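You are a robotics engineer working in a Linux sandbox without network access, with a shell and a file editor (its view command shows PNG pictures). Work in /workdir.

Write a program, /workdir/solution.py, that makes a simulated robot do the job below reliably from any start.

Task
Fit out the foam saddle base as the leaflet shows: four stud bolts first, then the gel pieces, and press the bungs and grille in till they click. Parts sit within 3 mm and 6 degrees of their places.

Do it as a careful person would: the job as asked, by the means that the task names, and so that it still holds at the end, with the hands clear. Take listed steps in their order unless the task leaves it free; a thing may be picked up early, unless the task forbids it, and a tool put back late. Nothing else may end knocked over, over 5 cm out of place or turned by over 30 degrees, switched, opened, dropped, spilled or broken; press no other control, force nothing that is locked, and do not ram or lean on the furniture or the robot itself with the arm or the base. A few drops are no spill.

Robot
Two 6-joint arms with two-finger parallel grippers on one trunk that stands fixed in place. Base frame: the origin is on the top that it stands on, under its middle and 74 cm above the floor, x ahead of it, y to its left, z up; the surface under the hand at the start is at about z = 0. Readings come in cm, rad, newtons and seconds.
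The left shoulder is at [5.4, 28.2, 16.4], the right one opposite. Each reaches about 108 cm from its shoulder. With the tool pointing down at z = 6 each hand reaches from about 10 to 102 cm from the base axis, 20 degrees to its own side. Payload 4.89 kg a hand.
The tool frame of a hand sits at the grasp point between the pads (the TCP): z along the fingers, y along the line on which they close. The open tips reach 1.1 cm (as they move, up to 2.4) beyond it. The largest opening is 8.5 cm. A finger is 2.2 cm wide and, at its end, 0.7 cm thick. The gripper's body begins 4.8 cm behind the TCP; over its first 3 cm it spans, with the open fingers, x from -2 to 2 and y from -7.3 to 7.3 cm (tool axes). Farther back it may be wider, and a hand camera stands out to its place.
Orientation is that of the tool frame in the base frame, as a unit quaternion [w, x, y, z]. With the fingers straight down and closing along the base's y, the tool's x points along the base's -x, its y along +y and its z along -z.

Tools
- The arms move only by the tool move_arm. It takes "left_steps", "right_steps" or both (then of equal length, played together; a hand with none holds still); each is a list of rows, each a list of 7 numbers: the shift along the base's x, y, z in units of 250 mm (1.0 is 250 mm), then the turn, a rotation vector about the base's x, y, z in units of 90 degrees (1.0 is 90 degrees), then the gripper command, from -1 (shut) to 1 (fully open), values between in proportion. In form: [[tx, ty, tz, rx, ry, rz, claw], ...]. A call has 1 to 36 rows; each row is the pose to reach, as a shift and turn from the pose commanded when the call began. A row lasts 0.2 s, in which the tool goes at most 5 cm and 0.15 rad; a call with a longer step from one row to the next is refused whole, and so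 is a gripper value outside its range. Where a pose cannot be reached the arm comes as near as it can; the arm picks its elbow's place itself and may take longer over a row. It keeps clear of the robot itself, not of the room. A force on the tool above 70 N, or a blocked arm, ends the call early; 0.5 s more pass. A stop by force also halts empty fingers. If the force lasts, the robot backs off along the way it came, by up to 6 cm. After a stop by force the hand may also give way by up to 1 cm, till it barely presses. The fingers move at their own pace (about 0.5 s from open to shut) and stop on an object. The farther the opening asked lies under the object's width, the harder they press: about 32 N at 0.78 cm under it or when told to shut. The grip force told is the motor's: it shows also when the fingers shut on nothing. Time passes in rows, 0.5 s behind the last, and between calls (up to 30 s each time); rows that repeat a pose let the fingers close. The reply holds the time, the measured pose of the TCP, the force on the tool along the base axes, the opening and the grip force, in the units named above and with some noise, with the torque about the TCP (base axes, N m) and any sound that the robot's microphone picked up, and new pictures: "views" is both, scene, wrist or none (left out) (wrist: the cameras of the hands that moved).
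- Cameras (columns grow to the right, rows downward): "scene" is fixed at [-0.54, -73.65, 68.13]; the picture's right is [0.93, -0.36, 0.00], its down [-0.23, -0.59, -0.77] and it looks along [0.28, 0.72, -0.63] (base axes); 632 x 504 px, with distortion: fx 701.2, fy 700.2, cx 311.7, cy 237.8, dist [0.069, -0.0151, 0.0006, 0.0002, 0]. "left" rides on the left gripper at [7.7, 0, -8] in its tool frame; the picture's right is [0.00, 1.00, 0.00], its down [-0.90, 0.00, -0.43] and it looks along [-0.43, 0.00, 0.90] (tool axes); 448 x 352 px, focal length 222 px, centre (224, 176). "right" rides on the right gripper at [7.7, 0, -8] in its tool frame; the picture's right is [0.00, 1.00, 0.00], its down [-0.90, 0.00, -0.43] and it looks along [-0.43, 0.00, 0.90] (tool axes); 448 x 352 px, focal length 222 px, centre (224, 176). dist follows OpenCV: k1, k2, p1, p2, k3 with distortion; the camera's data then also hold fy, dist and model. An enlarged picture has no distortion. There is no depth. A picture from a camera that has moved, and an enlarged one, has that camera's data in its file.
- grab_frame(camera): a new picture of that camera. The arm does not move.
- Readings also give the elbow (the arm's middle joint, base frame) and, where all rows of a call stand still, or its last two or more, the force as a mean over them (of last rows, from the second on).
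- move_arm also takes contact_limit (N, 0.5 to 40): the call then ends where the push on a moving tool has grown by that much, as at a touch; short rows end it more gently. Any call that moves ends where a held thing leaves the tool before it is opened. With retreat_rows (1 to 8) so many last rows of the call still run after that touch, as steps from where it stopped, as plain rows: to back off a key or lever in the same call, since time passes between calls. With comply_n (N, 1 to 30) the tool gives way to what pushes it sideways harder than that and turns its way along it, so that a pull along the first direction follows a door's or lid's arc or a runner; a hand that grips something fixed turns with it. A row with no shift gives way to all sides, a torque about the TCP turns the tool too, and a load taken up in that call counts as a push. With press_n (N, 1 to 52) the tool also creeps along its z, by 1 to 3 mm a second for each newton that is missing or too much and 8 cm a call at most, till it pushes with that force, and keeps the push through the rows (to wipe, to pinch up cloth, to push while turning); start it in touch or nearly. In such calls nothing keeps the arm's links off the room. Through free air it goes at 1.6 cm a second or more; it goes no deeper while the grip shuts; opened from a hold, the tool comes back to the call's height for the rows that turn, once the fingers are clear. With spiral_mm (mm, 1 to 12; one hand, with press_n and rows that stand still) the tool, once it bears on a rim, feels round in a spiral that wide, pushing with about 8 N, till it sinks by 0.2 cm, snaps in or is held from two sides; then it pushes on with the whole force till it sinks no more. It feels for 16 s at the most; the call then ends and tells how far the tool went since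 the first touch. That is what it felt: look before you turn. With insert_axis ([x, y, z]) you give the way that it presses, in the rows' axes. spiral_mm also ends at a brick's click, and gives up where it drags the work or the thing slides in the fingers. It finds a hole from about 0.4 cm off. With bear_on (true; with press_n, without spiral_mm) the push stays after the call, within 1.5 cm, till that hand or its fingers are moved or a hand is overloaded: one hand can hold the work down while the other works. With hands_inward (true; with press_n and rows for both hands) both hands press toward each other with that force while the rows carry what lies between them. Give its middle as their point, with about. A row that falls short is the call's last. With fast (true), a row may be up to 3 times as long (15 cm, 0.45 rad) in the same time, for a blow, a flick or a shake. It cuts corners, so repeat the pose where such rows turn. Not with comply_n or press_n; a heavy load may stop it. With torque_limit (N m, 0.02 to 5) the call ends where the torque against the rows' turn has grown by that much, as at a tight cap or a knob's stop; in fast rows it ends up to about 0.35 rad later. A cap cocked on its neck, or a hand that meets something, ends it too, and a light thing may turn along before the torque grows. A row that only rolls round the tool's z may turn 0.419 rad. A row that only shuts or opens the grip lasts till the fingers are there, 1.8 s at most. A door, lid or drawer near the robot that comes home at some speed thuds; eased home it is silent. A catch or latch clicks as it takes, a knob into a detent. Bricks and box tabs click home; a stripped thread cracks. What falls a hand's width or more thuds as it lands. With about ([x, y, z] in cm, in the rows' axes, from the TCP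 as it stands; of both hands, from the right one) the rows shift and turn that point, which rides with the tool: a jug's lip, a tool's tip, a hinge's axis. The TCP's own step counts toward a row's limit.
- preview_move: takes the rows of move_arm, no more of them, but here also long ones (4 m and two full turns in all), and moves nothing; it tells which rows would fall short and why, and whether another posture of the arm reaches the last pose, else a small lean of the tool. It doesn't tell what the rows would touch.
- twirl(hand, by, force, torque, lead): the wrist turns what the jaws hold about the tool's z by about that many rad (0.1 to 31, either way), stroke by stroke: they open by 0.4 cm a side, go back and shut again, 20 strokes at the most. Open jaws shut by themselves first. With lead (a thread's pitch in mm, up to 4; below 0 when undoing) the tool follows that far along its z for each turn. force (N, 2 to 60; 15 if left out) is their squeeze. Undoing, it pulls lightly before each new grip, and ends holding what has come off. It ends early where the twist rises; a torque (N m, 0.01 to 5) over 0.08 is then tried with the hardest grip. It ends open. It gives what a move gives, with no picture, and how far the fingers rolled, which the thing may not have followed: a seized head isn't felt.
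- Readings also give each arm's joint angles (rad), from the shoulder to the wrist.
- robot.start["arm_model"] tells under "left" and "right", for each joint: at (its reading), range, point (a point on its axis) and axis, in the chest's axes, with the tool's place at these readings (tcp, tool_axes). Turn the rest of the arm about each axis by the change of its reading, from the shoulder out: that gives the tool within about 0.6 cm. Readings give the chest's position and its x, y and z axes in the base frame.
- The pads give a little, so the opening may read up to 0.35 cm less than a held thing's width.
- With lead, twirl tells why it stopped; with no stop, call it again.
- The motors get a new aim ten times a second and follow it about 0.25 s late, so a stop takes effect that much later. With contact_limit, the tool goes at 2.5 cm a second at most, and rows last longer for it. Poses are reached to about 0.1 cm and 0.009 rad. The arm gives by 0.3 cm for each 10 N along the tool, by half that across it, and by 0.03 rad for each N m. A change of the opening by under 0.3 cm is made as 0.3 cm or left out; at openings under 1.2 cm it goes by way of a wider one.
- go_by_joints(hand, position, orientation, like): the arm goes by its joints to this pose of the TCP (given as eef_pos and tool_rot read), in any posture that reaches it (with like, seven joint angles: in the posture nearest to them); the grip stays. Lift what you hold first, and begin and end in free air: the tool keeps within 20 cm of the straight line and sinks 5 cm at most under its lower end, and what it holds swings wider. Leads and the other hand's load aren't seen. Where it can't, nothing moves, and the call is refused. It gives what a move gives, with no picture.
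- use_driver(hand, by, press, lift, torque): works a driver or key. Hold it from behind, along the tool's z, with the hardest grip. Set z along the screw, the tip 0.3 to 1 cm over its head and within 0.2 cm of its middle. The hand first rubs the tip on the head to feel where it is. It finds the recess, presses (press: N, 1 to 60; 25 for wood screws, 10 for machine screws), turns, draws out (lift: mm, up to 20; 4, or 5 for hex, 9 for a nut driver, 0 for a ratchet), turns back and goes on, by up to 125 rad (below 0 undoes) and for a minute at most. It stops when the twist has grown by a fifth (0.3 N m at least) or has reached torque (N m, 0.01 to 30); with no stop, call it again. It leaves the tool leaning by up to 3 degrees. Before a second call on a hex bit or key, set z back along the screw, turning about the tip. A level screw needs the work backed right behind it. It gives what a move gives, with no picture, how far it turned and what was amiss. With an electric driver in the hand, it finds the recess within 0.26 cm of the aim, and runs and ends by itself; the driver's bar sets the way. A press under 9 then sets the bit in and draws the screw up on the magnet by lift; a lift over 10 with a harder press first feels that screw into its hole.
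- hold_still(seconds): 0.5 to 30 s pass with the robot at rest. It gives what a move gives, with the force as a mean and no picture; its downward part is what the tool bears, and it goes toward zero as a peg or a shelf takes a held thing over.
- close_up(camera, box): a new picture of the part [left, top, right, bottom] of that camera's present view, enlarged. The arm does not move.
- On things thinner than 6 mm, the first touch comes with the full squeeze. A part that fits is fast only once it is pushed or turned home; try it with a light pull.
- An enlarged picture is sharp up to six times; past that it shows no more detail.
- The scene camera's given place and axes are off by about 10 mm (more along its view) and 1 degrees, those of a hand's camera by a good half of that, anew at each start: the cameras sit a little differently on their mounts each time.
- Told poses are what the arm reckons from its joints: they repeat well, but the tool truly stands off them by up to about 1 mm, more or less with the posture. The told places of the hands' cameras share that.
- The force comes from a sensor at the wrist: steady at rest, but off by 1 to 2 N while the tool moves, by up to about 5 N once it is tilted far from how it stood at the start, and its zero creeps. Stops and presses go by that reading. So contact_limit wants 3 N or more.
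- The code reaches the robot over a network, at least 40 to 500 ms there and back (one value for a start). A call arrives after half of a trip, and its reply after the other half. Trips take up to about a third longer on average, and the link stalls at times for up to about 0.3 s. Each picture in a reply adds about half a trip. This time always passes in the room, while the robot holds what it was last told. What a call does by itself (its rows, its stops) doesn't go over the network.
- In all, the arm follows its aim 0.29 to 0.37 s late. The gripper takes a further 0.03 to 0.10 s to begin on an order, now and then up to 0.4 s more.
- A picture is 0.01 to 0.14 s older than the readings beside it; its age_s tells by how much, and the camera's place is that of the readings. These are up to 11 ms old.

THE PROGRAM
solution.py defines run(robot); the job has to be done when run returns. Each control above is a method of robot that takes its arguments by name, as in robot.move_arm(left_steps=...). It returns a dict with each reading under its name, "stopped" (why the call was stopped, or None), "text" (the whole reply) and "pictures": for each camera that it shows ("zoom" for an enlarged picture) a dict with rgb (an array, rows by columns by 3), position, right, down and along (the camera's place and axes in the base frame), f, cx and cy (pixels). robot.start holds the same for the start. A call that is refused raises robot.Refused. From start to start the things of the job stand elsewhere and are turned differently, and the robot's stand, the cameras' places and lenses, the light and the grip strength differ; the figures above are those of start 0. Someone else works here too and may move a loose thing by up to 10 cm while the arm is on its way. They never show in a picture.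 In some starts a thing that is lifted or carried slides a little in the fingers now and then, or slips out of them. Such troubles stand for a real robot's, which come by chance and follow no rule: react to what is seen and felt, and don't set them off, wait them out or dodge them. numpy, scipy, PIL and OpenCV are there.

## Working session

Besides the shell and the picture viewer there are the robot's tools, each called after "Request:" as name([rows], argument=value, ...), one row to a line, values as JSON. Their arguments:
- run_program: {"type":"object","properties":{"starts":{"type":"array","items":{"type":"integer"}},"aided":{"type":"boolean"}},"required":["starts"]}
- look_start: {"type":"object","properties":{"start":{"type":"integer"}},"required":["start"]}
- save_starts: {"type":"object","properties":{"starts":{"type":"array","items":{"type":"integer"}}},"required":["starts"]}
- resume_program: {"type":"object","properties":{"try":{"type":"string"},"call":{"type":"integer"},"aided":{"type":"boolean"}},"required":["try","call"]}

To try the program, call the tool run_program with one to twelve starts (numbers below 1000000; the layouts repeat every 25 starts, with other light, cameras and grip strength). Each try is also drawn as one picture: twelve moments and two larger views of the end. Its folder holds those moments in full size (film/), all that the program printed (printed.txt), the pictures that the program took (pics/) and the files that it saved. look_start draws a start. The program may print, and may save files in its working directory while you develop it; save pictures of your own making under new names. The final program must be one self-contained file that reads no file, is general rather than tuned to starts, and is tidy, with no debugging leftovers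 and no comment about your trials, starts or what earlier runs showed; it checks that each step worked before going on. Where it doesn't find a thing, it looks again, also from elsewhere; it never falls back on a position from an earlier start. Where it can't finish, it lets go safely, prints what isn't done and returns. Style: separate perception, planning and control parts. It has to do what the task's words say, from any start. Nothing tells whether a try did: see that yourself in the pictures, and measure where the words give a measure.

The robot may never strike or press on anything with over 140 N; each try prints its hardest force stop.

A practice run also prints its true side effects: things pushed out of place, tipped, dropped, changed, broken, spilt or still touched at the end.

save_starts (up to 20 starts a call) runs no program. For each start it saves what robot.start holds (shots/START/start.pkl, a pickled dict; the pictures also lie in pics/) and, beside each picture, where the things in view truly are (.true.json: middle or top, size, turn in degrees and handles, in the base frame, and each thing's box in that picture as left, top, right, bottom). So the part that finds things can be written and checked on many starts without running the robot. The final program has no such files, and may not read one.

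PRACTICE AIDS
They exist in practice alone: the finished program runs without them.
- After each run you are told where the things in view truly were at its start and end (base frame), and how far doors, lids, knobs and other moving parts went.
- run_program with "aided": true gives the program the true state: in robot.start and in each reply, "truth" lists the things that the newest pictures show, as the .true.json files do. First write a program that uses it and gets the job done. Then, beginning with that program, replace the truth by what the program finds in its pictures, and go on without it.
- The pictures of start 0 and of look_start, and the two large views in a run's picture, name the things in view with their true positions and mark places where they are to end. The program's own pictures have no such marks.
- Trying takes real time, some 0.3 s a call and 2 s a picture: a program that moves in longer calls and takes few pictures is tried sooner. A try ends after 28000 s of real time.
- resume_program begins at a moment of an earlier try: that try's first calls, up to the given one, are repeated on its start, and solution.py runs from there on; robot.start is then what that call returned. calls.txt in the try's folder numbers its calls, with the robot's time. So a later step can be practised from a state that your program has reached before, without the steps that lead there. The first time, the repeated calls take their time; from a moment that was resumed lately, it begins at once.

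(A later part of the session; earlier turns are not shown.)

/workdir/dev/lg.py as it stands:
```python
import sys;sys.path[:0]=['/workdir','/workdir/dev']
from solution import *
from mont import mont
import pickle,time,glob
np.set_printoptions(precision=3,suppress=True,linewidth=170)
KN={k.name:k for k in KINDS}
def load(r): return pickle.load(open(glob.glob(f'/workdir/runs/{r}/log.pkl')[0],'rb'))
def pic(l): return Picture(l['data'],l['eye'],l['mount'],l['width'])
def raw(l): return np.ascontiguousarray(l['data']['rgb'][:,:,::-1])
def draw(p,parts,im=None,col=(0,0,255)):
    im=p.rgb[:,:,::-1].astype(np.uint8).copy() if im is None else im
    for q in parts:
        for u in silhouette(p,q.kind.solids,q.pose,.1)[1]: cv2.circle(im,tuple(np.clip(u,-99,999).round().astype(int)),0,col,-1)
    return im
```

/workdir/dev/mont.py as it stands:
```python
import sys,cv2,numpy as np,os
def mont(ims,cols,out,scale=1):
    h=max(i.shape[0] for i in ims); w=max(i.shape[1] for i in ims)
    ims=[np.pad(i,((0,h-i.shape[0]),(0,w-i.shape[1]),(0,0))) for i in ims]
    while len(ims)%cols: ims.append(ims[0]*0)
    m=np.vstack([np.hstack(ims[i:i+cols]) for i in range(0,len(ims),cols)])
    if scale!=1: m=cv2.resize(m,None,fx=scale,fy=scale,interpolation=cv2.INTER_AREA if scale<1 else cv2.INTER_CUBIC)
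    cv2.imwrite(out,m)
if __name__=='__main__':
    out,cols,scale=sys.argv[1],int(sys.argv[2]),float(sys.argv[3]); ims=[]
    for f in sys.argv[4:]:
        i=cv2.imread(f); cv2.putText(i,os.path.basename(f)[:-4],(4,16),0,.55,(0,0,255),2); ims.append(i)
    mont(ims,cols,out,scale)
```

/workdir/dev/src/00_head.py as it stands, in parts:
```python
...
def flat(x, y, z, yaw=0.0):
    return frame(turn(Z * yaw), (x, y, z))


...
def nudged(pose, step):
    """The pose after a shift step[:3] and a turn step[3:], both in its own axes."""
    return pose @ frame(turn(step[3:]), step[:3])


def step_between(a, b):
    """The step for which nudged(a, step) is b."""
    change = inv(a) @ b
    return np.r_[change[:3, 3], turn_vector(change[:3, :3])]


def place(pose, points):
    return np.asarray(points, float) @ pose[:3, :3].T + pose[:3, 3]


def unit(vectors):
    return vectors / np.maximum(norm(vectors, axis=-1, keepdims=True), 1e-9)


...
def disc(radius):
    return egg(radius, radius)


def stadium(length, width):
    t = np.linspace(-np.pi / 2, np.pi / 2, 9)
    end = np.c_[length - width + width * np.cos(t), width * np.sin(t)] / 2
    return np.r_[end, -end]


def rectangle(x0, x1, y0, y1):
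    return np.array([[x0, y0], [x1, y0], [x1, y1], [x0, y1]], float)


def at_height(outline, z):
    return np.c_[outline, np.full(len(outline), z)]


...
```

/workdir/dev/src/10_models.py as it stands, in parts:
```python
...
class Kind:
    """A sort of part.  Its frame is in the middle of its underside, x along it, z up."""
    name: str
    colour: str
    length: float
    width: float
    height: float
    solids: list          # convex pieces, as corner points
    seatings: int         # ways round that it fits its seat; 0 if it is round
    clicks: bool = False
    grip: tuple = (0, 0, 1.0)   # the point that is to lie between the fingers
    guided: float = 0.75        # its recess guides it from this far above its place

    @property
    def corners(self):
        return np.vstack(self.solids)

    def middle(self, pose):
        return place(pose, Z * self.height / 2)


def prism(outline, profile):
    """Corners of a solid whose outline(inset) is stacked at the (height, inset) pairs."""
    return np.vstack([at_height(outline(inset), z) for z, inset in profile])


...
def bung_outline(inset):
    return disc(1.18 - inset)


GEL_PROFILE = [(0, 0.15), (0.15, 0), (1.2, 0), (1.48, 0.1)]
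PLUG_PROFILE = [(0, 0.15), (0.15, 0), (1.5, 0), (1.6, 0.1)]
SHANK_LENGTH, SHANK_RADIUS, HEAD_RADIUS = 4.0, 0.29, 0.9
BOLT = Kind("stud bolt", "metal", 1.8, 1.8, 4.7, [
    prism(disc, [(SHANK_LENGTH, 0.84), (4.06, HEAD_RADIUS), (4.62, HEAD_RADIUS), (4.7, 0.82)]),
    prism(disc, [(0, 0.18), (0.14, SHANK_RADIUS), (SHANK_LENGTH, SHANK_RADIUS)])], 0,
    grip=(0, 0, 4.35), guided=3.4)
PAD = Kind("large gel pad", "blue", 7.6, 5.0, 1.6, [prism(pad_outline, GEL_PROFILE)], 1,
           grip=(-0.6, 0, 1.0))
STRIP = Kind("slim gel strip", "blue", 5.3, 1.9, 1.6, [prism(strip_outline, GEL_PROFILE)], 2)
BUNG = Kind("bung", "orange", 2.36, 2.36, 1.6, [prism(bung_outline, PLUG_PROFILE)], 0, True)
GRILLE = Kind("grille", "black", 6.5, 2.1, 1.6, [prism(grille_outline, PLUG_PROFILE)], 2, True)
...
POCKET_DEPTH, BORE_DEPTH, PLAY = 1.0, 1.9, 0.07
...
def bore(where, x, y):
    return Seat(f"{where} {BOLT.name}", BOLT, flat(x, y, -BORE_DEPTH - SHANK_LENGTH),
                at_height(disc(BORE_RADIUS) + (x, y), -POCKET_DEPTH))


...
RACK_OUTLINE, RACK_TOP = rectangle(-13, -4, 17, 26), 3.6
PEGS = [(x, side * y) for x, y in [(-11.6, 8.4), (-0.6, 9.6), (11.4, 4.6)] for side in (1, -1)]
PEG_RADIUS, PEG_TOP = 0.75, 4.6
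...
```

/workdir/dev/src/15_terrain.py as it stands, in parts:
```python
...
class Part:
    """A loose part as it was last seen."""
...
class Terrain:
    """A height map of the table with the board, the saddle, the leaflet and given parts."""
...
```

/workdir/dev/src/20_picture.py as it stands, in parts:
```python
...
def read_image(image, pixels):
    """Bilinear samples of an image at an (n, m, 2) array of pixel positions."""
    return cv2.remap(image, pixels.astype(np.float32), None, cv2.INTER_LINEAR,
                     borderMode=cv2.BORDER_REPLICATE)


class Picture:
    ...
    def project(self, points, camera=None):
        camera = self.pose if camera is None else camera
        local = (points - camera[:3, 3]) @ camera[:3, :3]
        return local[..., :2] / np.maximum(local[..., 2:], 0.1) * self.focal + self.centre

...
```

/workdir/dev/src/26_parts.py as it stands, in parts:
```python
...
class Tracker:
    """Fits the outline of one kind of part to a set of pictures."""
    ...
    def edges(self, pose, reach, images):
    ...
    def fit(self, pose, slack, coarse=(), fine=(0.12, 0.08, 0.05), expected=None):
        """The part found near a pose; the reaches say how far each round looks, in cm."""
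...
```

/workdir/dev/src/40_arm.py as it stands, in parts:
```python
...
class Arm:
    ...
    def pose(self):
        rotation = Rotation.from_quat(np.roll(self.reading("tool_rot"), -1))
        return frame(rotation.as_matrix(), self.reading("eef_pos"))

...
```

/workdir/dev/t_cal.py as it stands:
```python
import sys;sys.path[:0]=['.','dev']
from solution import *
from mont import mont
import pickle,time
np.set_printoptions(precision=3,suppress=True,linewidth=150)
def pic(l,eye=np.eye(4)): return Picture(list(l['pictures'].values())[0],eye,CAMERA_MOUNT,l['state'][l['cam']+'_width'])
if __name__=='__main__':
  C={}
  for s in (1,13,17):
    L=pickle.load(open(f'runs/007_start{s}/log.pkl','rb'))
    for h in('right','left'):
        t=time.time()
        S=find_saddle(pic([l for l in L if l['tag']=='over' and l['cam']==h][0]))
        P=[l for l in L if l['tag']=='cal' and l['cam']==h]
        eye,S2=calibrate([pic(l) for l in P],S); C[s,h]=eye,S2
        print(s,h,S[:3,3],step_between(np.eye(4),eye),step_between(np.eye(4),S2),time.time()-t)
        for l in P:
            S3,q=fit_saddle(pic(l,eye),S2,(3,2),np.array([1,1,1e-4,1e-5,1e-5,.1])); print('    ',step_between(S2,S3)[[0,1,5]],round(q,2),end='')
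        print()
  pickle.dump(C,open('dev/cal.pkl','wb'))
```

Request:
run_program(starts=[11,6], aided=true)

```text
start 11: the program ran to its end; ended at 393 s after 241 calls; force stops 0; side effects: none; picture: runs/010_start11/film.png
truly, at the start (base frame, cm): stud bolt middle [24.0, 19.0, 3.6], turned -90.0 degrees; stud bolt middle [24.0, 24.0, 3.6], turned -90.0 degrees; stud bolt middle [29.0, 19.0, 3.6], turned -90.0 degrees; stud bolt middle [29.0, 24.0, 3.6], turned -90.0 degrees; large gel pad middle [25.5, -17.0, 2.0], turned -70.0 degrees; large gel pad middle [34.4, -30.5, 2.0], turned 98.0 degrees; slim gel strip middle [48.3, -15.7, 2.0], turned -107.0 degrees; slim gel strip middle [37.0, -22.0, 2.0], turned -102.0 degrees; orange bung middle [36.5, 17.0, 2.0], turned -90.0 degrees; orange bung middle [41.6, 27.6, 2.0], turned -44.0 degrees; vent grille middle [45.0, 17.0, 2.0], turned -75.0 degrees; gel leaflet middle [63.0, 0.0, 13.3], turned -90.0 degrees; foam saddle base middle [36.2, 0.0, 5.2], turned -90.0 degrees; gel work board middle [35.5, 0.0, 2.3], turned -90.0 degrees; yellow cloth middle [37.6, 48.2, 1.8], its own corners [[26.0, 44.4, 0.1], [35.1, 47.7, 0.1], [49.4, 57.6, 0.1], [38.7, 43.6, 5.5]], 21% lying open
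truly, at the end (base frame, cm): stud bolt middle [24.0, 19.0, 3.6], turned -90.0 degrees; stud bolt middle [24.0, 24.0, 3.6], turned -90.0 degrees; stud bolt middle [29.0, 24.0, 3.6], turned -90.0 degrees; large gel pad middle [28.8, -5.2, 7.3], turned -90.0 degrees; large gel pad middle [34.4, -30.5, 2.0], turned 97.0 degrees; slim gel strip middle [36.4, -3.7, 7.3], turned -64.0 degrees; orange bung middle [46.2, 0.0, 7.3], turned 162.0 degrees; orange bung middle [41.6, 27.6, 2.0], turned -44.0 degrees; vent grille middle [31.1, 0.0, 7.3], turned -89.0 degrees; foam saddle base middle [36.4, 0.0, 5.2], turned -90.0 degrees; gel work board middle [35.5, 0.0, 2.3], turned -90.0 degrees; gel leaflet middle [63.0, 0.0, 13.3], turned -90.0 degrees
F [-0.2  0.1  0.7] w 2.36 31.8 []
hover t 296.7 off [-0.04 -0.03  0.03] F [-0.6  0.3  0.4] w 2.36 31.6 []
held [-0.002  0.009  0.002  0.    -0.     0.004] 0.808641975308642
saddle [-0.037  0.026 -0.018  0.     0.    -0.002] 1.0
above t 299.1 off [-0.03 -0.01  0.01] F [-0.5 -0.2  0.4] w 2.36 32.1 []
in 0.63 t 301.5 off [ 0.01 -0.02  0.15] F [-0.9  0.1  2.9] w 2.36 31.5 []
rel t 303.0 off [-0.02 -0.03  0.01] F [-0.5  0.   0.8] w 3.19 0.0 []
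released [(array([-0.02,  0.06,  0.92]), 2), (array([-4.62, 27.56, -5.28]), 0)]
prepress t 312.3 off [-0.04 -0.02  0.02] F [-0.5 -0.3  0.9] w 0.0 26.0 []
touch 0.63 t 315.6 off [0. 0. 0.] F [-0.2  0.1  1.9] w 0.0 21.8 ['stopped in row 14 (left hand): the force on the tool changed by as much as was asked; the ']
press 0.43 t 317.4 off [-0.02  0.   -0.2 ] F [-2.   1.4  7.2] w 0.0 22.0 []
press -0.07 t 319.3 off [ 0.03 -0.02 -0.5 ] F [-4.   2.6 15.5] w 0.0 21.8 ['heard: snap']
press -0.08 t 321.1 off [ 0.04 -0.03 -0.01] F [-6.2  3.5 28.7] w 0.0 21.9 []
up t 323.6 off [-0.1   0.05 -1.34] F [-0.6  0.1 -0. ] w 0.0 25.8 []
pressed [(array([-0.02, -0.04,  0.02]), 0), (array([-4.62, 27.56, -5.28]), 0)]
== vent grille [45. 17.  2.]
fit [0.127 0.073 0.   ] 0.6434878587196469
down t 335.4 off [0. 0. 0.] F [-0.4 -0.4  1.9] w 3.88 0.2 ['stopped in row 9 (left hand): the force on the tool changed by as much as was asked; the c']
grip t 337.0 off [-0.01 -0.03  0.15] F [-1.2  0.3  4.6] w 2.11 31.7 []
hover t 366.4 off [ 0.   -0.01 -0.02] F [-0.5  0.2  0.1] w 2.08 31.8 []
held [-0.05   0.018 -0.     0.     0.     0.005] 0.2344322344322344
saddle [ 0.119  0.015  0.042 -0.    -0.    -0.   ] 0.7906976744186046
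above t 368.8 off [-0.03 -0.02  0.03] F [-0.6 -0.1  0.5] w 2.08 32.0 []
in 0.58 t 371.3 off [-0.02 -0.02 -0.05] F [-0.4 -0.   0.3] w 2.08 32.0 []
rel t 372.9 off [-0.02 -0.01 -0.05] F [-0.7  0.2  0.5] w 2.88 0.0 []
released [(array([-0.18, -0.06,  0.06]), 0)]
prepress t 379.2 off [ 0.04 -0.06 -0.01] F [-0.4 -0.1  0.5] w 0.0 22.8 []
touch 0.07 t 382.9 off [0. 0. 0.] F [-0.9  0.2  1.2] w 0.0 21.5 ['stopped in row 16 (left hand): the force on the tool changed by as much as was asked; the ']
press 0.05 t 384.8 off [ 0.01  0.   -0.02] F [-1.8  0.8  8.6] w 0.0 21.9 []
press -0.06 t 386.6 off [ 0.    0.02 -0.11] F [-3.6  2.7 18.4] w 0.0 22.0 ['heard: snap']
press -0.07 t 388.4 off [ 0.    0.   -0.01] F [-5.2  4.2 28.3] w 0.0 22.1 []
up t 390.9 off [-0.1   0.02 -1.16] F [-0.5 -0.  -0.4] w 0.0 22.2 []
pressed [(array([-0.18, -0.06, -0.04]), 0)]

start 6: the program crashed; ended at 155 s after 80 calls; force stops 0; side effects: none; picture: runs/010_start6/film.png
truly, at the start (base frame, cm): stud bolt middle [23.8, 10.0, 3.6], turned -3.0 degrees; stud bolt middle [24.0, 19.0, 3.6], turned -90.0 degrees; stud bolt middle [29.0, 14.0, 3.6], turned -90.0 degrees; stud bolt middle [29.0, 19.0, 3.6], turned -90.0 degrees; large gel pad middle [22.0, -21.3, 2.0], turned -78.0 degrees; large gel pad middle [22.7, -31.7, 2.0], turned -157.0 degrees; slim gel strip middle [44.2, -24.3, 2.0], turned 163.0 degrees; slim gel strip middle [37.0, -27.0, 2.0], turned -102.0 degrees; orange bung middle [36.5, 12.0, 2.0], turned -90.0 degrees; orange bung middle [39.7, 22.1, 2.0], turned -22.0 degrees; vent grille middle [45.0, 12.0, 2.0], turned -75.0 degrees; gel leaflet middle [63.2, -6.6, 13.3], turned -90.0 degrees; yellow cloth middle [37.6, 43.2, 1.8], its own corners [[26.0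, 39.4, 0.1], [35.1, 42.7, 0.1], [49.4, 52.6, 0.1], [38.7, 38.6, 5.5]], 21% lying open; foam saddle base middle [36.2, -5.0, 5.2], turned -90.0 degrees
truly, at the end (base frame, cm): stud bolt middle [27.7, -10.3, 4.0], turned 57.0 degrees; stud bolt middle [24.0, 19.0, 3.6], turned -90.0 degrees; stud bolt middle [29.0, 14.0, 3.6], turned -90.0 degrees; stud bolt middle [29.0, 19.0, 3.6], turned -90.0 degrees; large gel pad middle [30.3, -21.7, 2.0], turned -77.0 degrees; large gel pad middle [22.7, -31.7, 2.0], turned -157.0 degrees; slim gel strip middle [44.2, -24.3, 2.0], turned 164.0 degrees; orange bung middle [36.5, 12.0, 2.0], turned -90.0 degrees; orange bung middle [39.7, 22.1, 2.0], turned -22.0 degrees; vent grille middle [45.0, 12.0, 2.0], turned -75.0 degrees; foam saddle base middle [36.2, -5.0, 5.2], turned -90.0 degrees; gel work board middle [35.5, -5.0, 2.3], turned -90.0 degrees; gel leaflet middle [63.2, -6.6, 13.3], turned -90.0 degrees
right [34.951 -4.879  7.5  ] [-0.405 -0.138 -0.567]
left [35.05  -4.954  7.5  ] [ 0.189 -0.271  0.509]
== right stud bolt [23.8 10.   3.6]
fit [ 0.129  0.068 -0.   ] 0.7118279569892474
down t 98.9 off [-0.05 -0.02  0.02] F [0.2 0.  0.1] w 3.63 0.0 []
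grip t 100.9 off [-0.05 -0.02  0.04] F [-0.1 -0.1  0.6] w 1.81 32.8 []
hover t 105.5 off [0.   0.01 0.  ] F [ 0.2 -0.1 -0.4] w 1.81 32.7 []
held [ 0.081 -0.035  0.001 -0.017 -0.01   0.004] 0.8930041152263374
saddle [-0.028 -0.008  0.007 -0.    -0.    -0.001] 0.9955555555555555
above t 109.3 off [-0.   -0.05  0.05] F [-0.1  0.   0.1] w 1.81 32.8 []
in 1.22 t 117.3 off [ 0.03 -0.04  0.03] F [-0.2 -0.   0.1] w 1.81 32.9 []
rel t 119.5 off [ 0.03 -0.03  0.05] F [-0.   0.1  0.7] w 2.56 0.0 []
released [(array([-0.12, -0.15,  0.04]), 0), (array([-3.82, 29.15, -0.36]), 0), (array([ 1.18, 24.15, -0.36]), 0), (array([ 1.18, 29.15, -0.36]), 0)]
== right large gel pad [ 22.  -21.3   2. ]
fit [ 0.057  0.114 -0.   ] 0.7628032345013477
down t 150.0 off [-0.02 -0.01  0.01] F [0.5 1.  0.3] w 6.8 0.1 []
grip t 152.9 off [0.01 0.03 0.1 ] F [0.3 0.7 2.7] w 0.0 23.5 []
Traceback (most recent call last):
  File "solution.py", line 1122, in run
    try: run2(Spy(robot))
         ~~~~^^^^^^^^^^^^
  File "solution.py", line 1157, in run2
    a.go(frame(DOWN,(33,S[a.name][1,3]-8*s,24)),ter); m=k.middle(a.pose@hold)
    ~~~~^^^^^^^^^^^^^^^^^^^^^^^^^^^^^^^^^^^^^^^^^^^^
  File "solution.py", line 1086, in go
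    raise Trouble(f"the {self.name} arm stopped: {self.reply['stopped'] or 'out of reach'}")
<run_path>.Trouble: the right arm stopped: stopped in row 3 (right hand): the held thing left the tool; the commanded pose is now the measured one
```

```bash
cd /workdir && head -52 runs/010_start11/printed.txt | cut -c1-150; python3 - <<'EOF'
import sys;sys.path[:0]=['/workdir/dev']
from lg import *
ims=[]
L=load('010_start11')
for l in L:
    if l['tag']=='side':
        p=pic(l); im=raw(l); draw(p,[Part(KN[l['kind']],l['pose'])],im); ims.append(im[40:300])
mont(ims,2,'/workdir/view/a.png',1.3)
EOF
```

```text
right [34.962  0.042  7.5  ] [-0.174  0.114 -1.161]
left [35.057  0.045  7.5  ] [-0.223  0.285  0.101]
== right stud bolt [29.  19.   3.6]
fit [ 0.114  0.046 -0.   ] 0.5847953216374269
down t 79.1 off [-0.04 -0.04 -0.01] F [-0.1  0.3  0.4] w 3.63 0.2 []
grip t 80.8 off [-0.04 -0.04  0.  ] F [-0.2  0.4  0.8] w 1.77 31.4 []
hover t 84.3 off [-0.03 -0.01 -0.03] F [-0.4  0.5  0. ] w 1.77 31.5 []
held [ 0.019  0.042  0.     0.01  -0.006  0.007] 0.679324894514768
saddle [ 0.017 -0.015  0.002 -0.    -0.    -0.   ] 1.0
above t 86.7 off [-0.02  0.   -0.  ] F [-0.5  0.3  0.5] w 1.77 31.8 []
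in 1.21 t 94.0 off [-0.04 -0.03  0.02] F [-0.2  0.4  0.4] w 1.77 31.5 []
rel t 95.7 off [-0.04 -0.03  0.05] F [-0.2  0.4  1.4] w 2.6 0.2 []
released [(array([-3.87, 24.17, -0.35]), 0), (array([-3.87, 29.17, -0.35]), 0), (array([-0.17, -0.03,  0.05]), 0), (array([ 1.13, 29.17, -0.35]), 0)]
== right large gel pad [ 25.5 -17.    2. ]
fit [0.055 0.052 0.   ] 0.8333333333333334
down t 120.6 off [-0.01  0.01  0.  ] F [-0.1  0.2  0.2] w 6.79 0.0 []
grip t 122.2 off [-0.01  0.02  0.02] F [-0.1  0.3  0.4] w 4.99 31.9 []
hover t 151.6 off [-0.   -0.03  0.  ] F [ 0.2 -0.1 -0.4] w 4.99 31.7 []
held [-0.017  0.055 -0.001 -0.     0.     0.001] 0.8215962441314554
saddle [-0.005 -0.009  0.015  0.    -0.     0.   ] 1.0
above t 154.0 off [-0.03  0.    0.  ] F [-0.  -0.  -0.3] w 4.99 31.5 []
in 0.49 t 156.7 off [-0.03 -0.01  0.02] F [0.  0.3 1.4] w 4.99 31.8 []
rel t 158.3 off [-0.03 -0.01  0.02] F [-0.1  0.1  0.6] w 5.8 0.1 []
released [(array([-0.06, -0.03, -0.02]), 0), (array([  5.64, -25.33,  -5.32]), 0)]
prepress t 164.4 off [ 0.01 -0.02  0.03] F [-0.1  0.1  0.4] w 0.0 25.9 []
touch -0.06 t 168.4 off [0. 0. 0.] F [ 0.  -0.1  0.9] w 0.0 21.8 ['stopped in row 17 (right hand): the force on the tool changed by as much as was ask
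press -0.07 t 170.2 off [ 0.01  0.   -0.01] F [-1.8 -2.1  9.5] w 0.0 22.2 []
press -0.07 t 172.1 off [0.   0.01 0.  ] F [-3.9 -4.1 19.4] w 0.0 22.2 []
press -0.07 t 173.9 off [0.01 0.   0.  ] F [-5.9 -6.  29.2] w 0.0 22.1 []
up t 176.3 off [-0.02 -0.04 -1.04] F [-0.3  0.1 -0.4] w 0.0 25.6 []
pressed [(array([-0.06, -0.03, -0.02]), 0), (array([  5.64, -25.33,  -5.32]), 0)]
== right slim gel strip [ 48.3 -15.7   2. ]
fit [0.067 0.061 0.   ] 0.8804780876494024
down t 188.7 off [0. 0. 0.] F [-0.3  0.3  1.2] w 3.72 0.1 ['stopped in row 10 (right hand): the force on the tool changed by as much as was asked; the
grip t 190.6 off [ 0.   -0.04  0.12] F [-1.3 -1.4  4.1] w 1.89 31.9 []
hover t 219.2 off [-0.03 -0.02 -0.03] F [-0.2 -0.2 -0. ] w 1.89 32.2 []
held [-0.332 -0.06   0.    -0.    -0.    -0.003] 0.46078431372549017
saddle [-0.025  0.019  0.05  -0.    -0.     0.002] 0.9420289855072463
above t 221.7 off [-0.03 -0.02 -0.01] F [ 0.1 -0.   0.4] w 1.89 32.1 []
in 0.58 t 224.2 off [-0.03 -0.01  0.05] F [-0.  -0.1  0.2] w 1.89 31.4 []
rel t 225.8 off [-0.02 -0.01  0.05] F [-0.2 -0.3  0.2] w 2.67 0.0 []
released [(array([-0.03, -0.16, -0.05]), 0), (array([  0.67, -18.36,  -5.35]), 0)]
prepress t 232.2 off [ 0.01 -0.02  0.02] F [-0.2 -0.2  0.2] w 0.0 25.9 []
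touch -0.05 t 236.6 off [ 0.01 -0.    0.15] F [-0.1 -0.2  2.8] w 0.0 22.5 []
press -0.06 t 238.5 off [ 0.01 -0.    0.14] F [-1.7 -1.4  9.7] w 0.0 21.7 []
press -0.06 t 240.3 off [0.01 0.01 0.  ] F [-3.7 -3.1 18.6] w 0.0 21.9 []
press -0.07 t 242.2 off [ 0.    0.   -0.01] F [-6.  -5.  29.1] w 0.0 21.8 []
up t 244.6 off [-0.   -0.03 -1.2 ] F [-0.2 -0.6 -0.4] w 0.0 26.4 []
pressed [(array([-0.03, -0.16, -0.05]), 0), (array([  0.67, -18.36,  -5.35]), 0)]
== front bung [36.5 17.   2. ]
fit [ 0.125  0.073 -0.   ] 0.6960784313725491
down t 267.5 off [-0.02  0.01  0.05] F [-0.2 -0.   0.8] w 4.19 0.0 []
```

View /workdir/view/a.png

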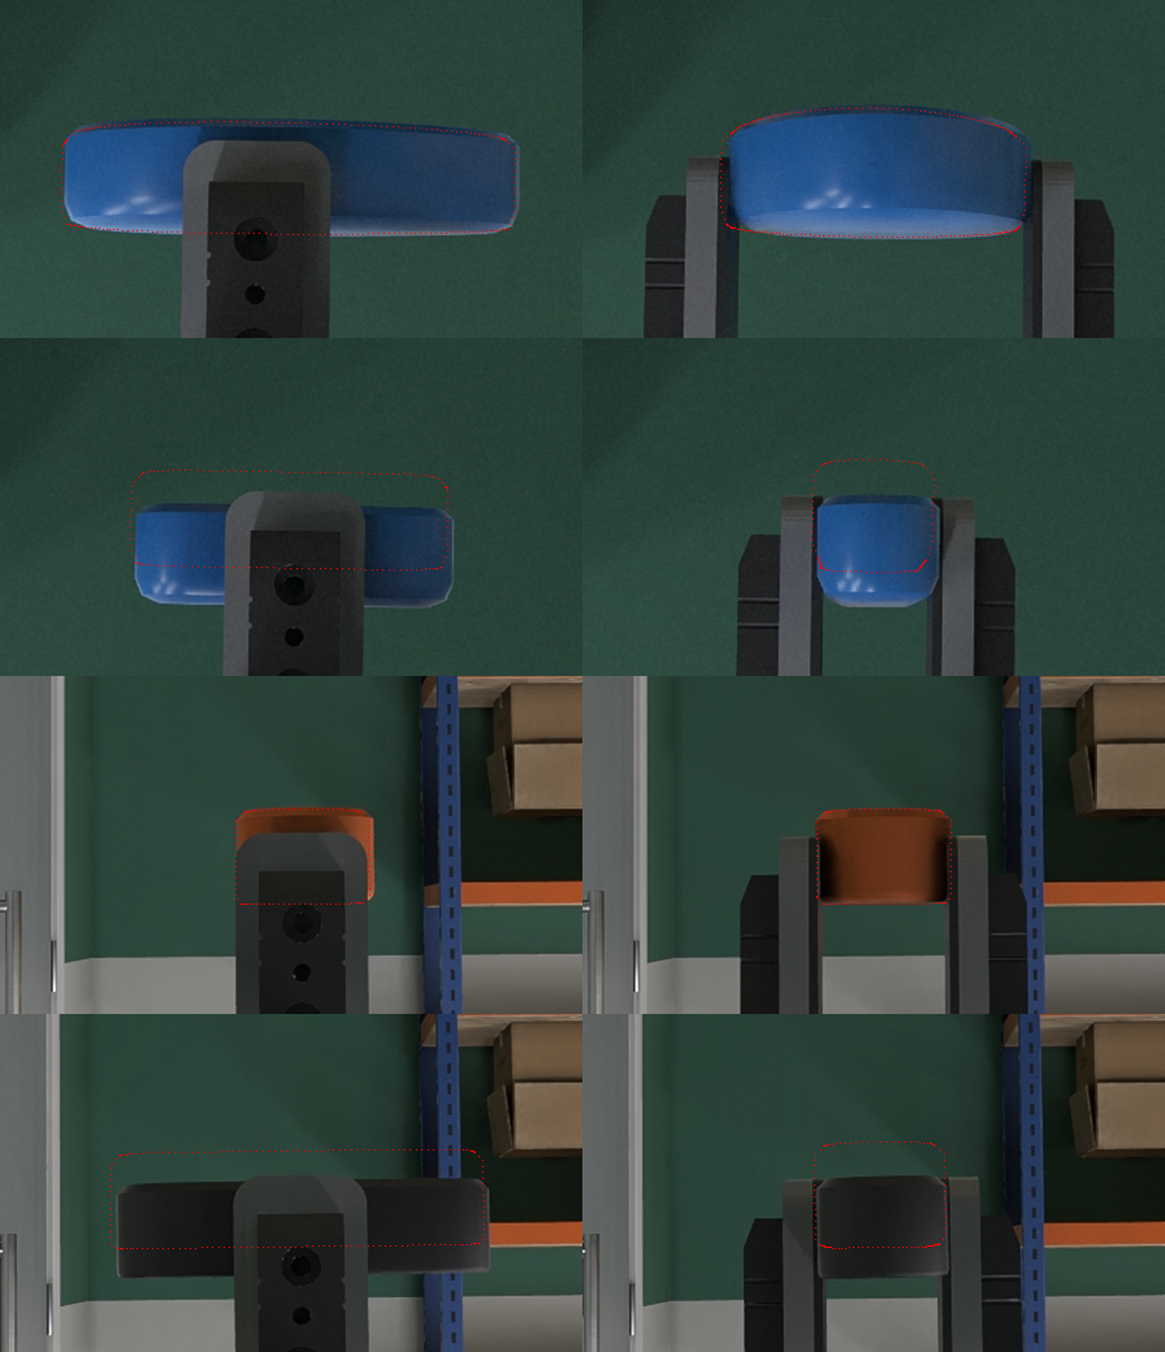

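```bash
cd /workdir
cat > dev/shape.py <<'EOF'
from lg import *
from scipy.optimize import least_squares
L=load('010_start11')+load('009_start6')+load('009_start11')+load('010_start6')
def gel(out,p): return [np.vstack([at_height(out(p[0]+p[1]),0),at_height(out(p[0]),p[2]),at_height(out(p[0]),p[3]),at_height(out(p[0]+p[4]),p[5]),at_height(out(p[6]),p[7])])]
def plug(out,p): return [np.vstack([at_height(out(p[0]+p[1]),0),at_height(out(p[0]),p[2]),at_height(out(p[0]),p[4]-p[3]),at_height(out(p[0]+.3*p[3]),p[4]-.3*p[3]),at_height(out(p[0]+p[3]),p[4])])]
M={PAD:(lambda p:gel(pad_outline,p),[0,.15,.15,1.2,.12,1.47,1.,1.6]),STRIP:(lambda p:gel(lambda i:stadium(p[8]-2*i,1.9-2*i),p),[0,.15,.15,1.2,.12,1.47,.45,1.6,5.3]),
 BUNG:(lambda p:plug(bung_outline,p),[0,.15,.15,.12,1.6]),GRILLE:(lambda p:plug(lambda i:stadium(p[5]-2*i,2.1-2*i),p),[0,.15,.15,.04,1.6,6.5]),
 BOLT:(lambda p:[prism(disc,[(p[0],p[1]-p[2]),(p[0]+p[2],p[1]),(4.7-p[3],p[1]),(4.7,p[1]-p[3])]),prism(disc,[(p[7],p[4]),(p[5],p[6]),(4.1,p[6])])],[4,.9,.06,.08,.18,.14,.29,0])}
def sd(p,solids,pose,px):
    d=[]
    for s in solids:
        c=p.project(place(pose,s)); h=c[cv2.convexHull(c.astype(np.float32),returnPoints=False)[:,0]]
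        t=unit(np.roll(h,-1,0)-h); n=np.c_[t[:,1],-t[:,0]]; d.append((px@n.T-(h*n).sum(1)).max(1))
    return np.min(d,0)
for k,(mk,p0) in M.items():
    p0=np.array(p0,float); par=p0.copy(); G=[]
    ls=[l for l in L if l.get('kind')==k.name]; dz=.55 if k in(STRIP,GRILLE) else 0
    cl=[l for l in ls if l['tag']=='close']
    for a,b in zip(cl[::2],cl[1::2]): G.append([[pic(a),pic(b)],a['pose'],np.array([1,1,.05,.002,.002,.5]),Terrain(a['saddle']),'close'])
    for l in ls:
        p=pic(l)
        if l['tag']=='held': G.append([[p],p.tool@l['hold']@flat(0,0,dz),np.array([.2,.2,.08,.01,.01,.02]),None,'held'])
        if l['tag']=='side':
            p.tool=l['tool']; p.opening=k.width; G.append([[p],l['pose']@flat(0,0,dz),np.array([.1,.1,.1,.01,.01,.01]),None,'side'])
    poses=[None]*len(G)
    for it in range(3):
        kk=replace(k,solids=mk(par)); E=[]
        for i,(P,e,sl,ter,tag) in enumerate(G):
            tr=Tracker(kk,P,ter)
            if it==0:
                f=max([tr.fit(e@flat(0,0,0,w),sl,(.3,.2)) for w in((0,np.pi) if k is PAD else(0,))],key=lambda f:f.quality); poses[i]=f.pose
                if (f.pose[:3,0]@e[:3,0])<0: G[i][1]=e@flat(0,0,0,np.pi)
            E.append(tr.edges(poses[i],.05,tr.plain))
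        n=len(par)
        def res(x,parts=False):
            so=mk(x[:n]); r=[]
            for i,es in enumerate(E):
                q=nudged(poses[i],x[n+6*i:n+6*i+6])
                r.append(np.concatenate([sd(e.picture,so,q,e.pixels) for e in es]))
            if parts: return r
            r=np.concatenate(r); r=np.sign(r)*np.sqrt(np.log1p((r/.5)**2))*.5
            return np.r_[r,(x[:n]-p0)/.2,np.concatenate([step_between(G[i][1],nudged(poses[i],x[n+6*i:n+6*i+6]))/G[i][2] for i in range(len(G))])]
        x=least_squares(res,np.r_[par,np.zeros(6*len(G))],diff_step=None,max_nfev=12).x
        rr=res(x,True); par=x[:n]; poses=[nudged(poses[i],x[n+6*i:n+6*i+6]) for i in range(len(G))]
    print(k.name,par)
    for g,q,r in zip(G,poses,rr):
        if k is not BOLT or g[4]=='held': print('   ',g[4],step_between(g[1],q),'%.2f'%np.median(abs(r)))
EOF
cd dev && time python3 shape.py
```

```text
large gel pad [-0.01   0.158  0.151  1.166  0.14   1.501  0.405  1.611]
    close [ 0.075  0.032  0.03  -0.     0.001  0.   ] 0.17
    close [ 0.102  0.111 -0.042 -0.    -0.    -0.01 ] 0.16
    held [ 0.005  0.058 -0.019  0.001 -0.001  0.004] 0.19
    side [ 0.061  0.054 -0.067  0.005 -0.002  0.   ] 0.12
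    side [-0.05  -0.126 -0.069  0.002 -0.003  0.002] 0.11
    held [ 0.013  0.059 -0.025 -0.    -0.003  0.002] 0.16
slim gel strip [-0.003  0.123  0.162  1.209  0.117  1.483  0.395  1.601  5.308]
    close [ 0.04   0.074  0.035 -0.     0.    -0.   ] 0.11
    held [-0.063 -0.06   0.034 -0.001  0.003 -0.001] 0.11
    side [-0.1   -0.081 -0.002 -0.001  0.002  0.   ] 0.10
    side [ 0.003  0.086 -0.019 -0.005  0.003  0.005] 0.12
    held [-0.085 -0.057  0.011  0.001  0.007  0.002] 0.23
bung [-0.016  0.129  0.152  0.114  1.582]
    close [ 0.138  0.075 -0.03   0.    -0.     0.   ] 0.36
    held [ 0.017  0.005 -0.028  0.002  0.    -0.   ] 0.18
    side [-0.049  0.    -0.028 -0.001 -0.004 -0.   ] 0.14
    side [ 0.012  0.018 -0.003  0.004  0.003 -0.   ] 0.21
    held [ 0.022 -0.    -0.032  0.     0.001  0.003] 0.19
grille [0.01  0.177 0.13  0.046 1.6   6.483]
    close [0.12  0.032 0.032 0.    0.    0.001] 0.32
    held [ 0.011  0.004 -0.005  0.004 -0.001 -0.006] 0.20
    side [-0.113 -0.031 -0.049 -0.001 -0.004  0.002] 0.24
    side [-0.011 -0.048 -0.014  0.005  0.001 -0.001] 0.16
    held [-0.003  0.006  0.012  0.007  0.001 -0.001] 0.15
stud bolt [4.002 0.889 0.027 0.091 0.191 0.103 0.298 0.006]
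    held [ 0.032  0.02   0.046  0.007 -0.006 -0.001] 0.12
    held [-0.034  0.042 -0.016  0.013  0.004  0.002] 0.26
    held [-0.059  0.079  0.01   0.021  0.011  0.002] 0.18
    held [-0.087 -0.058  0.014 -0.015  0.021  0.002] 0.24
    held [ 0.072 -0.009  0.053  0.009 -0.005  0.002] 0.27
    held [ 0.074 -0.008  0.055  0.01  -0.006  0.002] 0.35
    held [ 0.049 -0.027 -0.002  0.002 -0.012 -0.   ] 0.20
    held [ 0.106 -0.014 -0.003 -0.018 -0.013 -0.   ] 0.17
real	0m19.220s
user	0m26.926s
sys	0m0.172s
```

```bash
cd /workdir && python3 - <<'EOF'
p='/workdir/dev/src/10_models.py'; s=open(p).read()
a=s.index("GEL_PROFILE ="); b=s.index("KINDS =")
s=s[:a]+'''GEL_PROFILE = [(0, 0.14), (0.15, 0), (1.2, 0), (1.49, 0.12), (1.6, 0.4)]
BUNG_PROFILE = [(0, 0.14), (0.15, 0), (1.48, 0), (1.565, 0.035), (1.6, 0.12)]
GRILLE_PROFILE = [(0, 0.15), (0.15, 0), (1.56, 0), (1.6, 0.04)]
BOLT_HEAD = prism(disc, [(4.0, 0.86), (4.03, 0.893), (4.61, 0.893), (4.7, 0.8)])
BOLT_SHANK = prism(disc, [(0, 0.19), (0.1, 0.298), (4.1, 0.298)])

BOLT = Kind("stud bolt", "metal", 1.8, 1.8, 4.7, [BOLT_HEAD, BOLT_SHANK],
            seatings=0, grip=(0, 0, 4.35), guided=3.4)
PAD = Kind("large gel pad", "blue", 7.6, 5.0, 1.6, [prism(pad_outline, GEL_PROFILE)],
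           seatings=1, grip=(-0.6, 0, 1.05))
STRIP = Kind("slim gel strip", "blue", 5.3, 1.9, 1.6, [prism(strip_outline, GEL_PROFILE)],
             seatings=2, grip=(0, 0, 1.05))
BUNG = Kind("bung", "orange", 2.38, 2.38, 1.6, [prism(bung_outline, BUNG_PROFILE)],
            seatings=0, grip=(0, 0, 1.2), clicks=True)
GRILLE = Kind("grille", "black", 6.5, 2.1, 1.6, [prism(grille_outline, GRILLE_PROFILE)],
              seatings=2, grip=(0, 0, 1.2), clicks=True)
'''+s[b:]
s=s.replace("disc(1.18 - inset)","disc(1.19 - inset)").replace("-BORE_DEPTH - SHANK_LENGTH","-BORE_DEPTH - BOLT_HEAD[:, 2].min()")
s=s.replace('''    clicks: bool = False
    grip: tuple = (0, 0, 1.0)   # the point that is to lie between the fingers
    guided: float = 0.75        # its recess guides it from this far above its place
''','''    grip: tuple           # the point that is to lie between the fingers
    guided: float = 0.75  # its recess guides it from this far above its place
    clicks: bool = False
''').replace("(-11.6, 8.4)","(-11.6, 8.8)")
open(p,'w').write(s)
EOF
cd dev; python3 - <<'EOF'
from lg import *
import t_cal
C=pickle.load(open('cal.pkl','rb'))
L=load('010_start11'); cl=[l for l in L if l['tag']=='close'][:2]; P=[pic(l) for l in cl]; c=cl[0]['pose'][:3,3]
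g=np.stack(np.meshgrid(*[np.arange(-3,3,.03)]*2),-1)
for z in np.arange(3,4.6,.1):
    pts=np.dstack([g+c[:2],np.full(g.shape[:2],z)]); a,b=[read_image(p.rgb,p.project(pts)).mean(2) for p in P]
    a,b=[i-cv2.GaussianBlur(i,(0,0),6) for i in(a,b)]
    print('%.1f %.3f'%(z,np.minimum(abs(a-b),3).mean()),end=' | ')
L=pickle.load(open('../runs/007_start13/log.pkl','rb')); eye,S=C[13,'right']; ims=[]
for l in [l for l in L if l['tag']=='survey'][:3]:
    p=t_cal.pic(l,eye); g=np.stack(np.meshgrid(np.arange(-15,-2,.04),np.arange(15,28,.04)),-1)
    im=read_image(p.rgb,p.project(place(S,np.dstack([g,np.full(g.shape[:2],3.7-7.5)]))))[:,:,::-1].astype(np.uint8).copy()
    cv2.rectangle(im,(50,50),(275,275),(0,0,255)); ims.append(im)
mont(ims,3,'../view/a.png')
EOF
```

```text
3.0 1.881 | 3.1 1.843 | 3.2 1.816 | 3.3 1.747 | 3.4 1.709 | 3.5 1.699 | 3.6 1.726 | 3.7 1.804 | 3.8 1.864 | 3.9 1.925 | 4.0 1.969 | 4.1 1.994 | 4.2 2.015 | 4.3 2.034 | 4.4 2.036 | 4.5 2.034 | 
```

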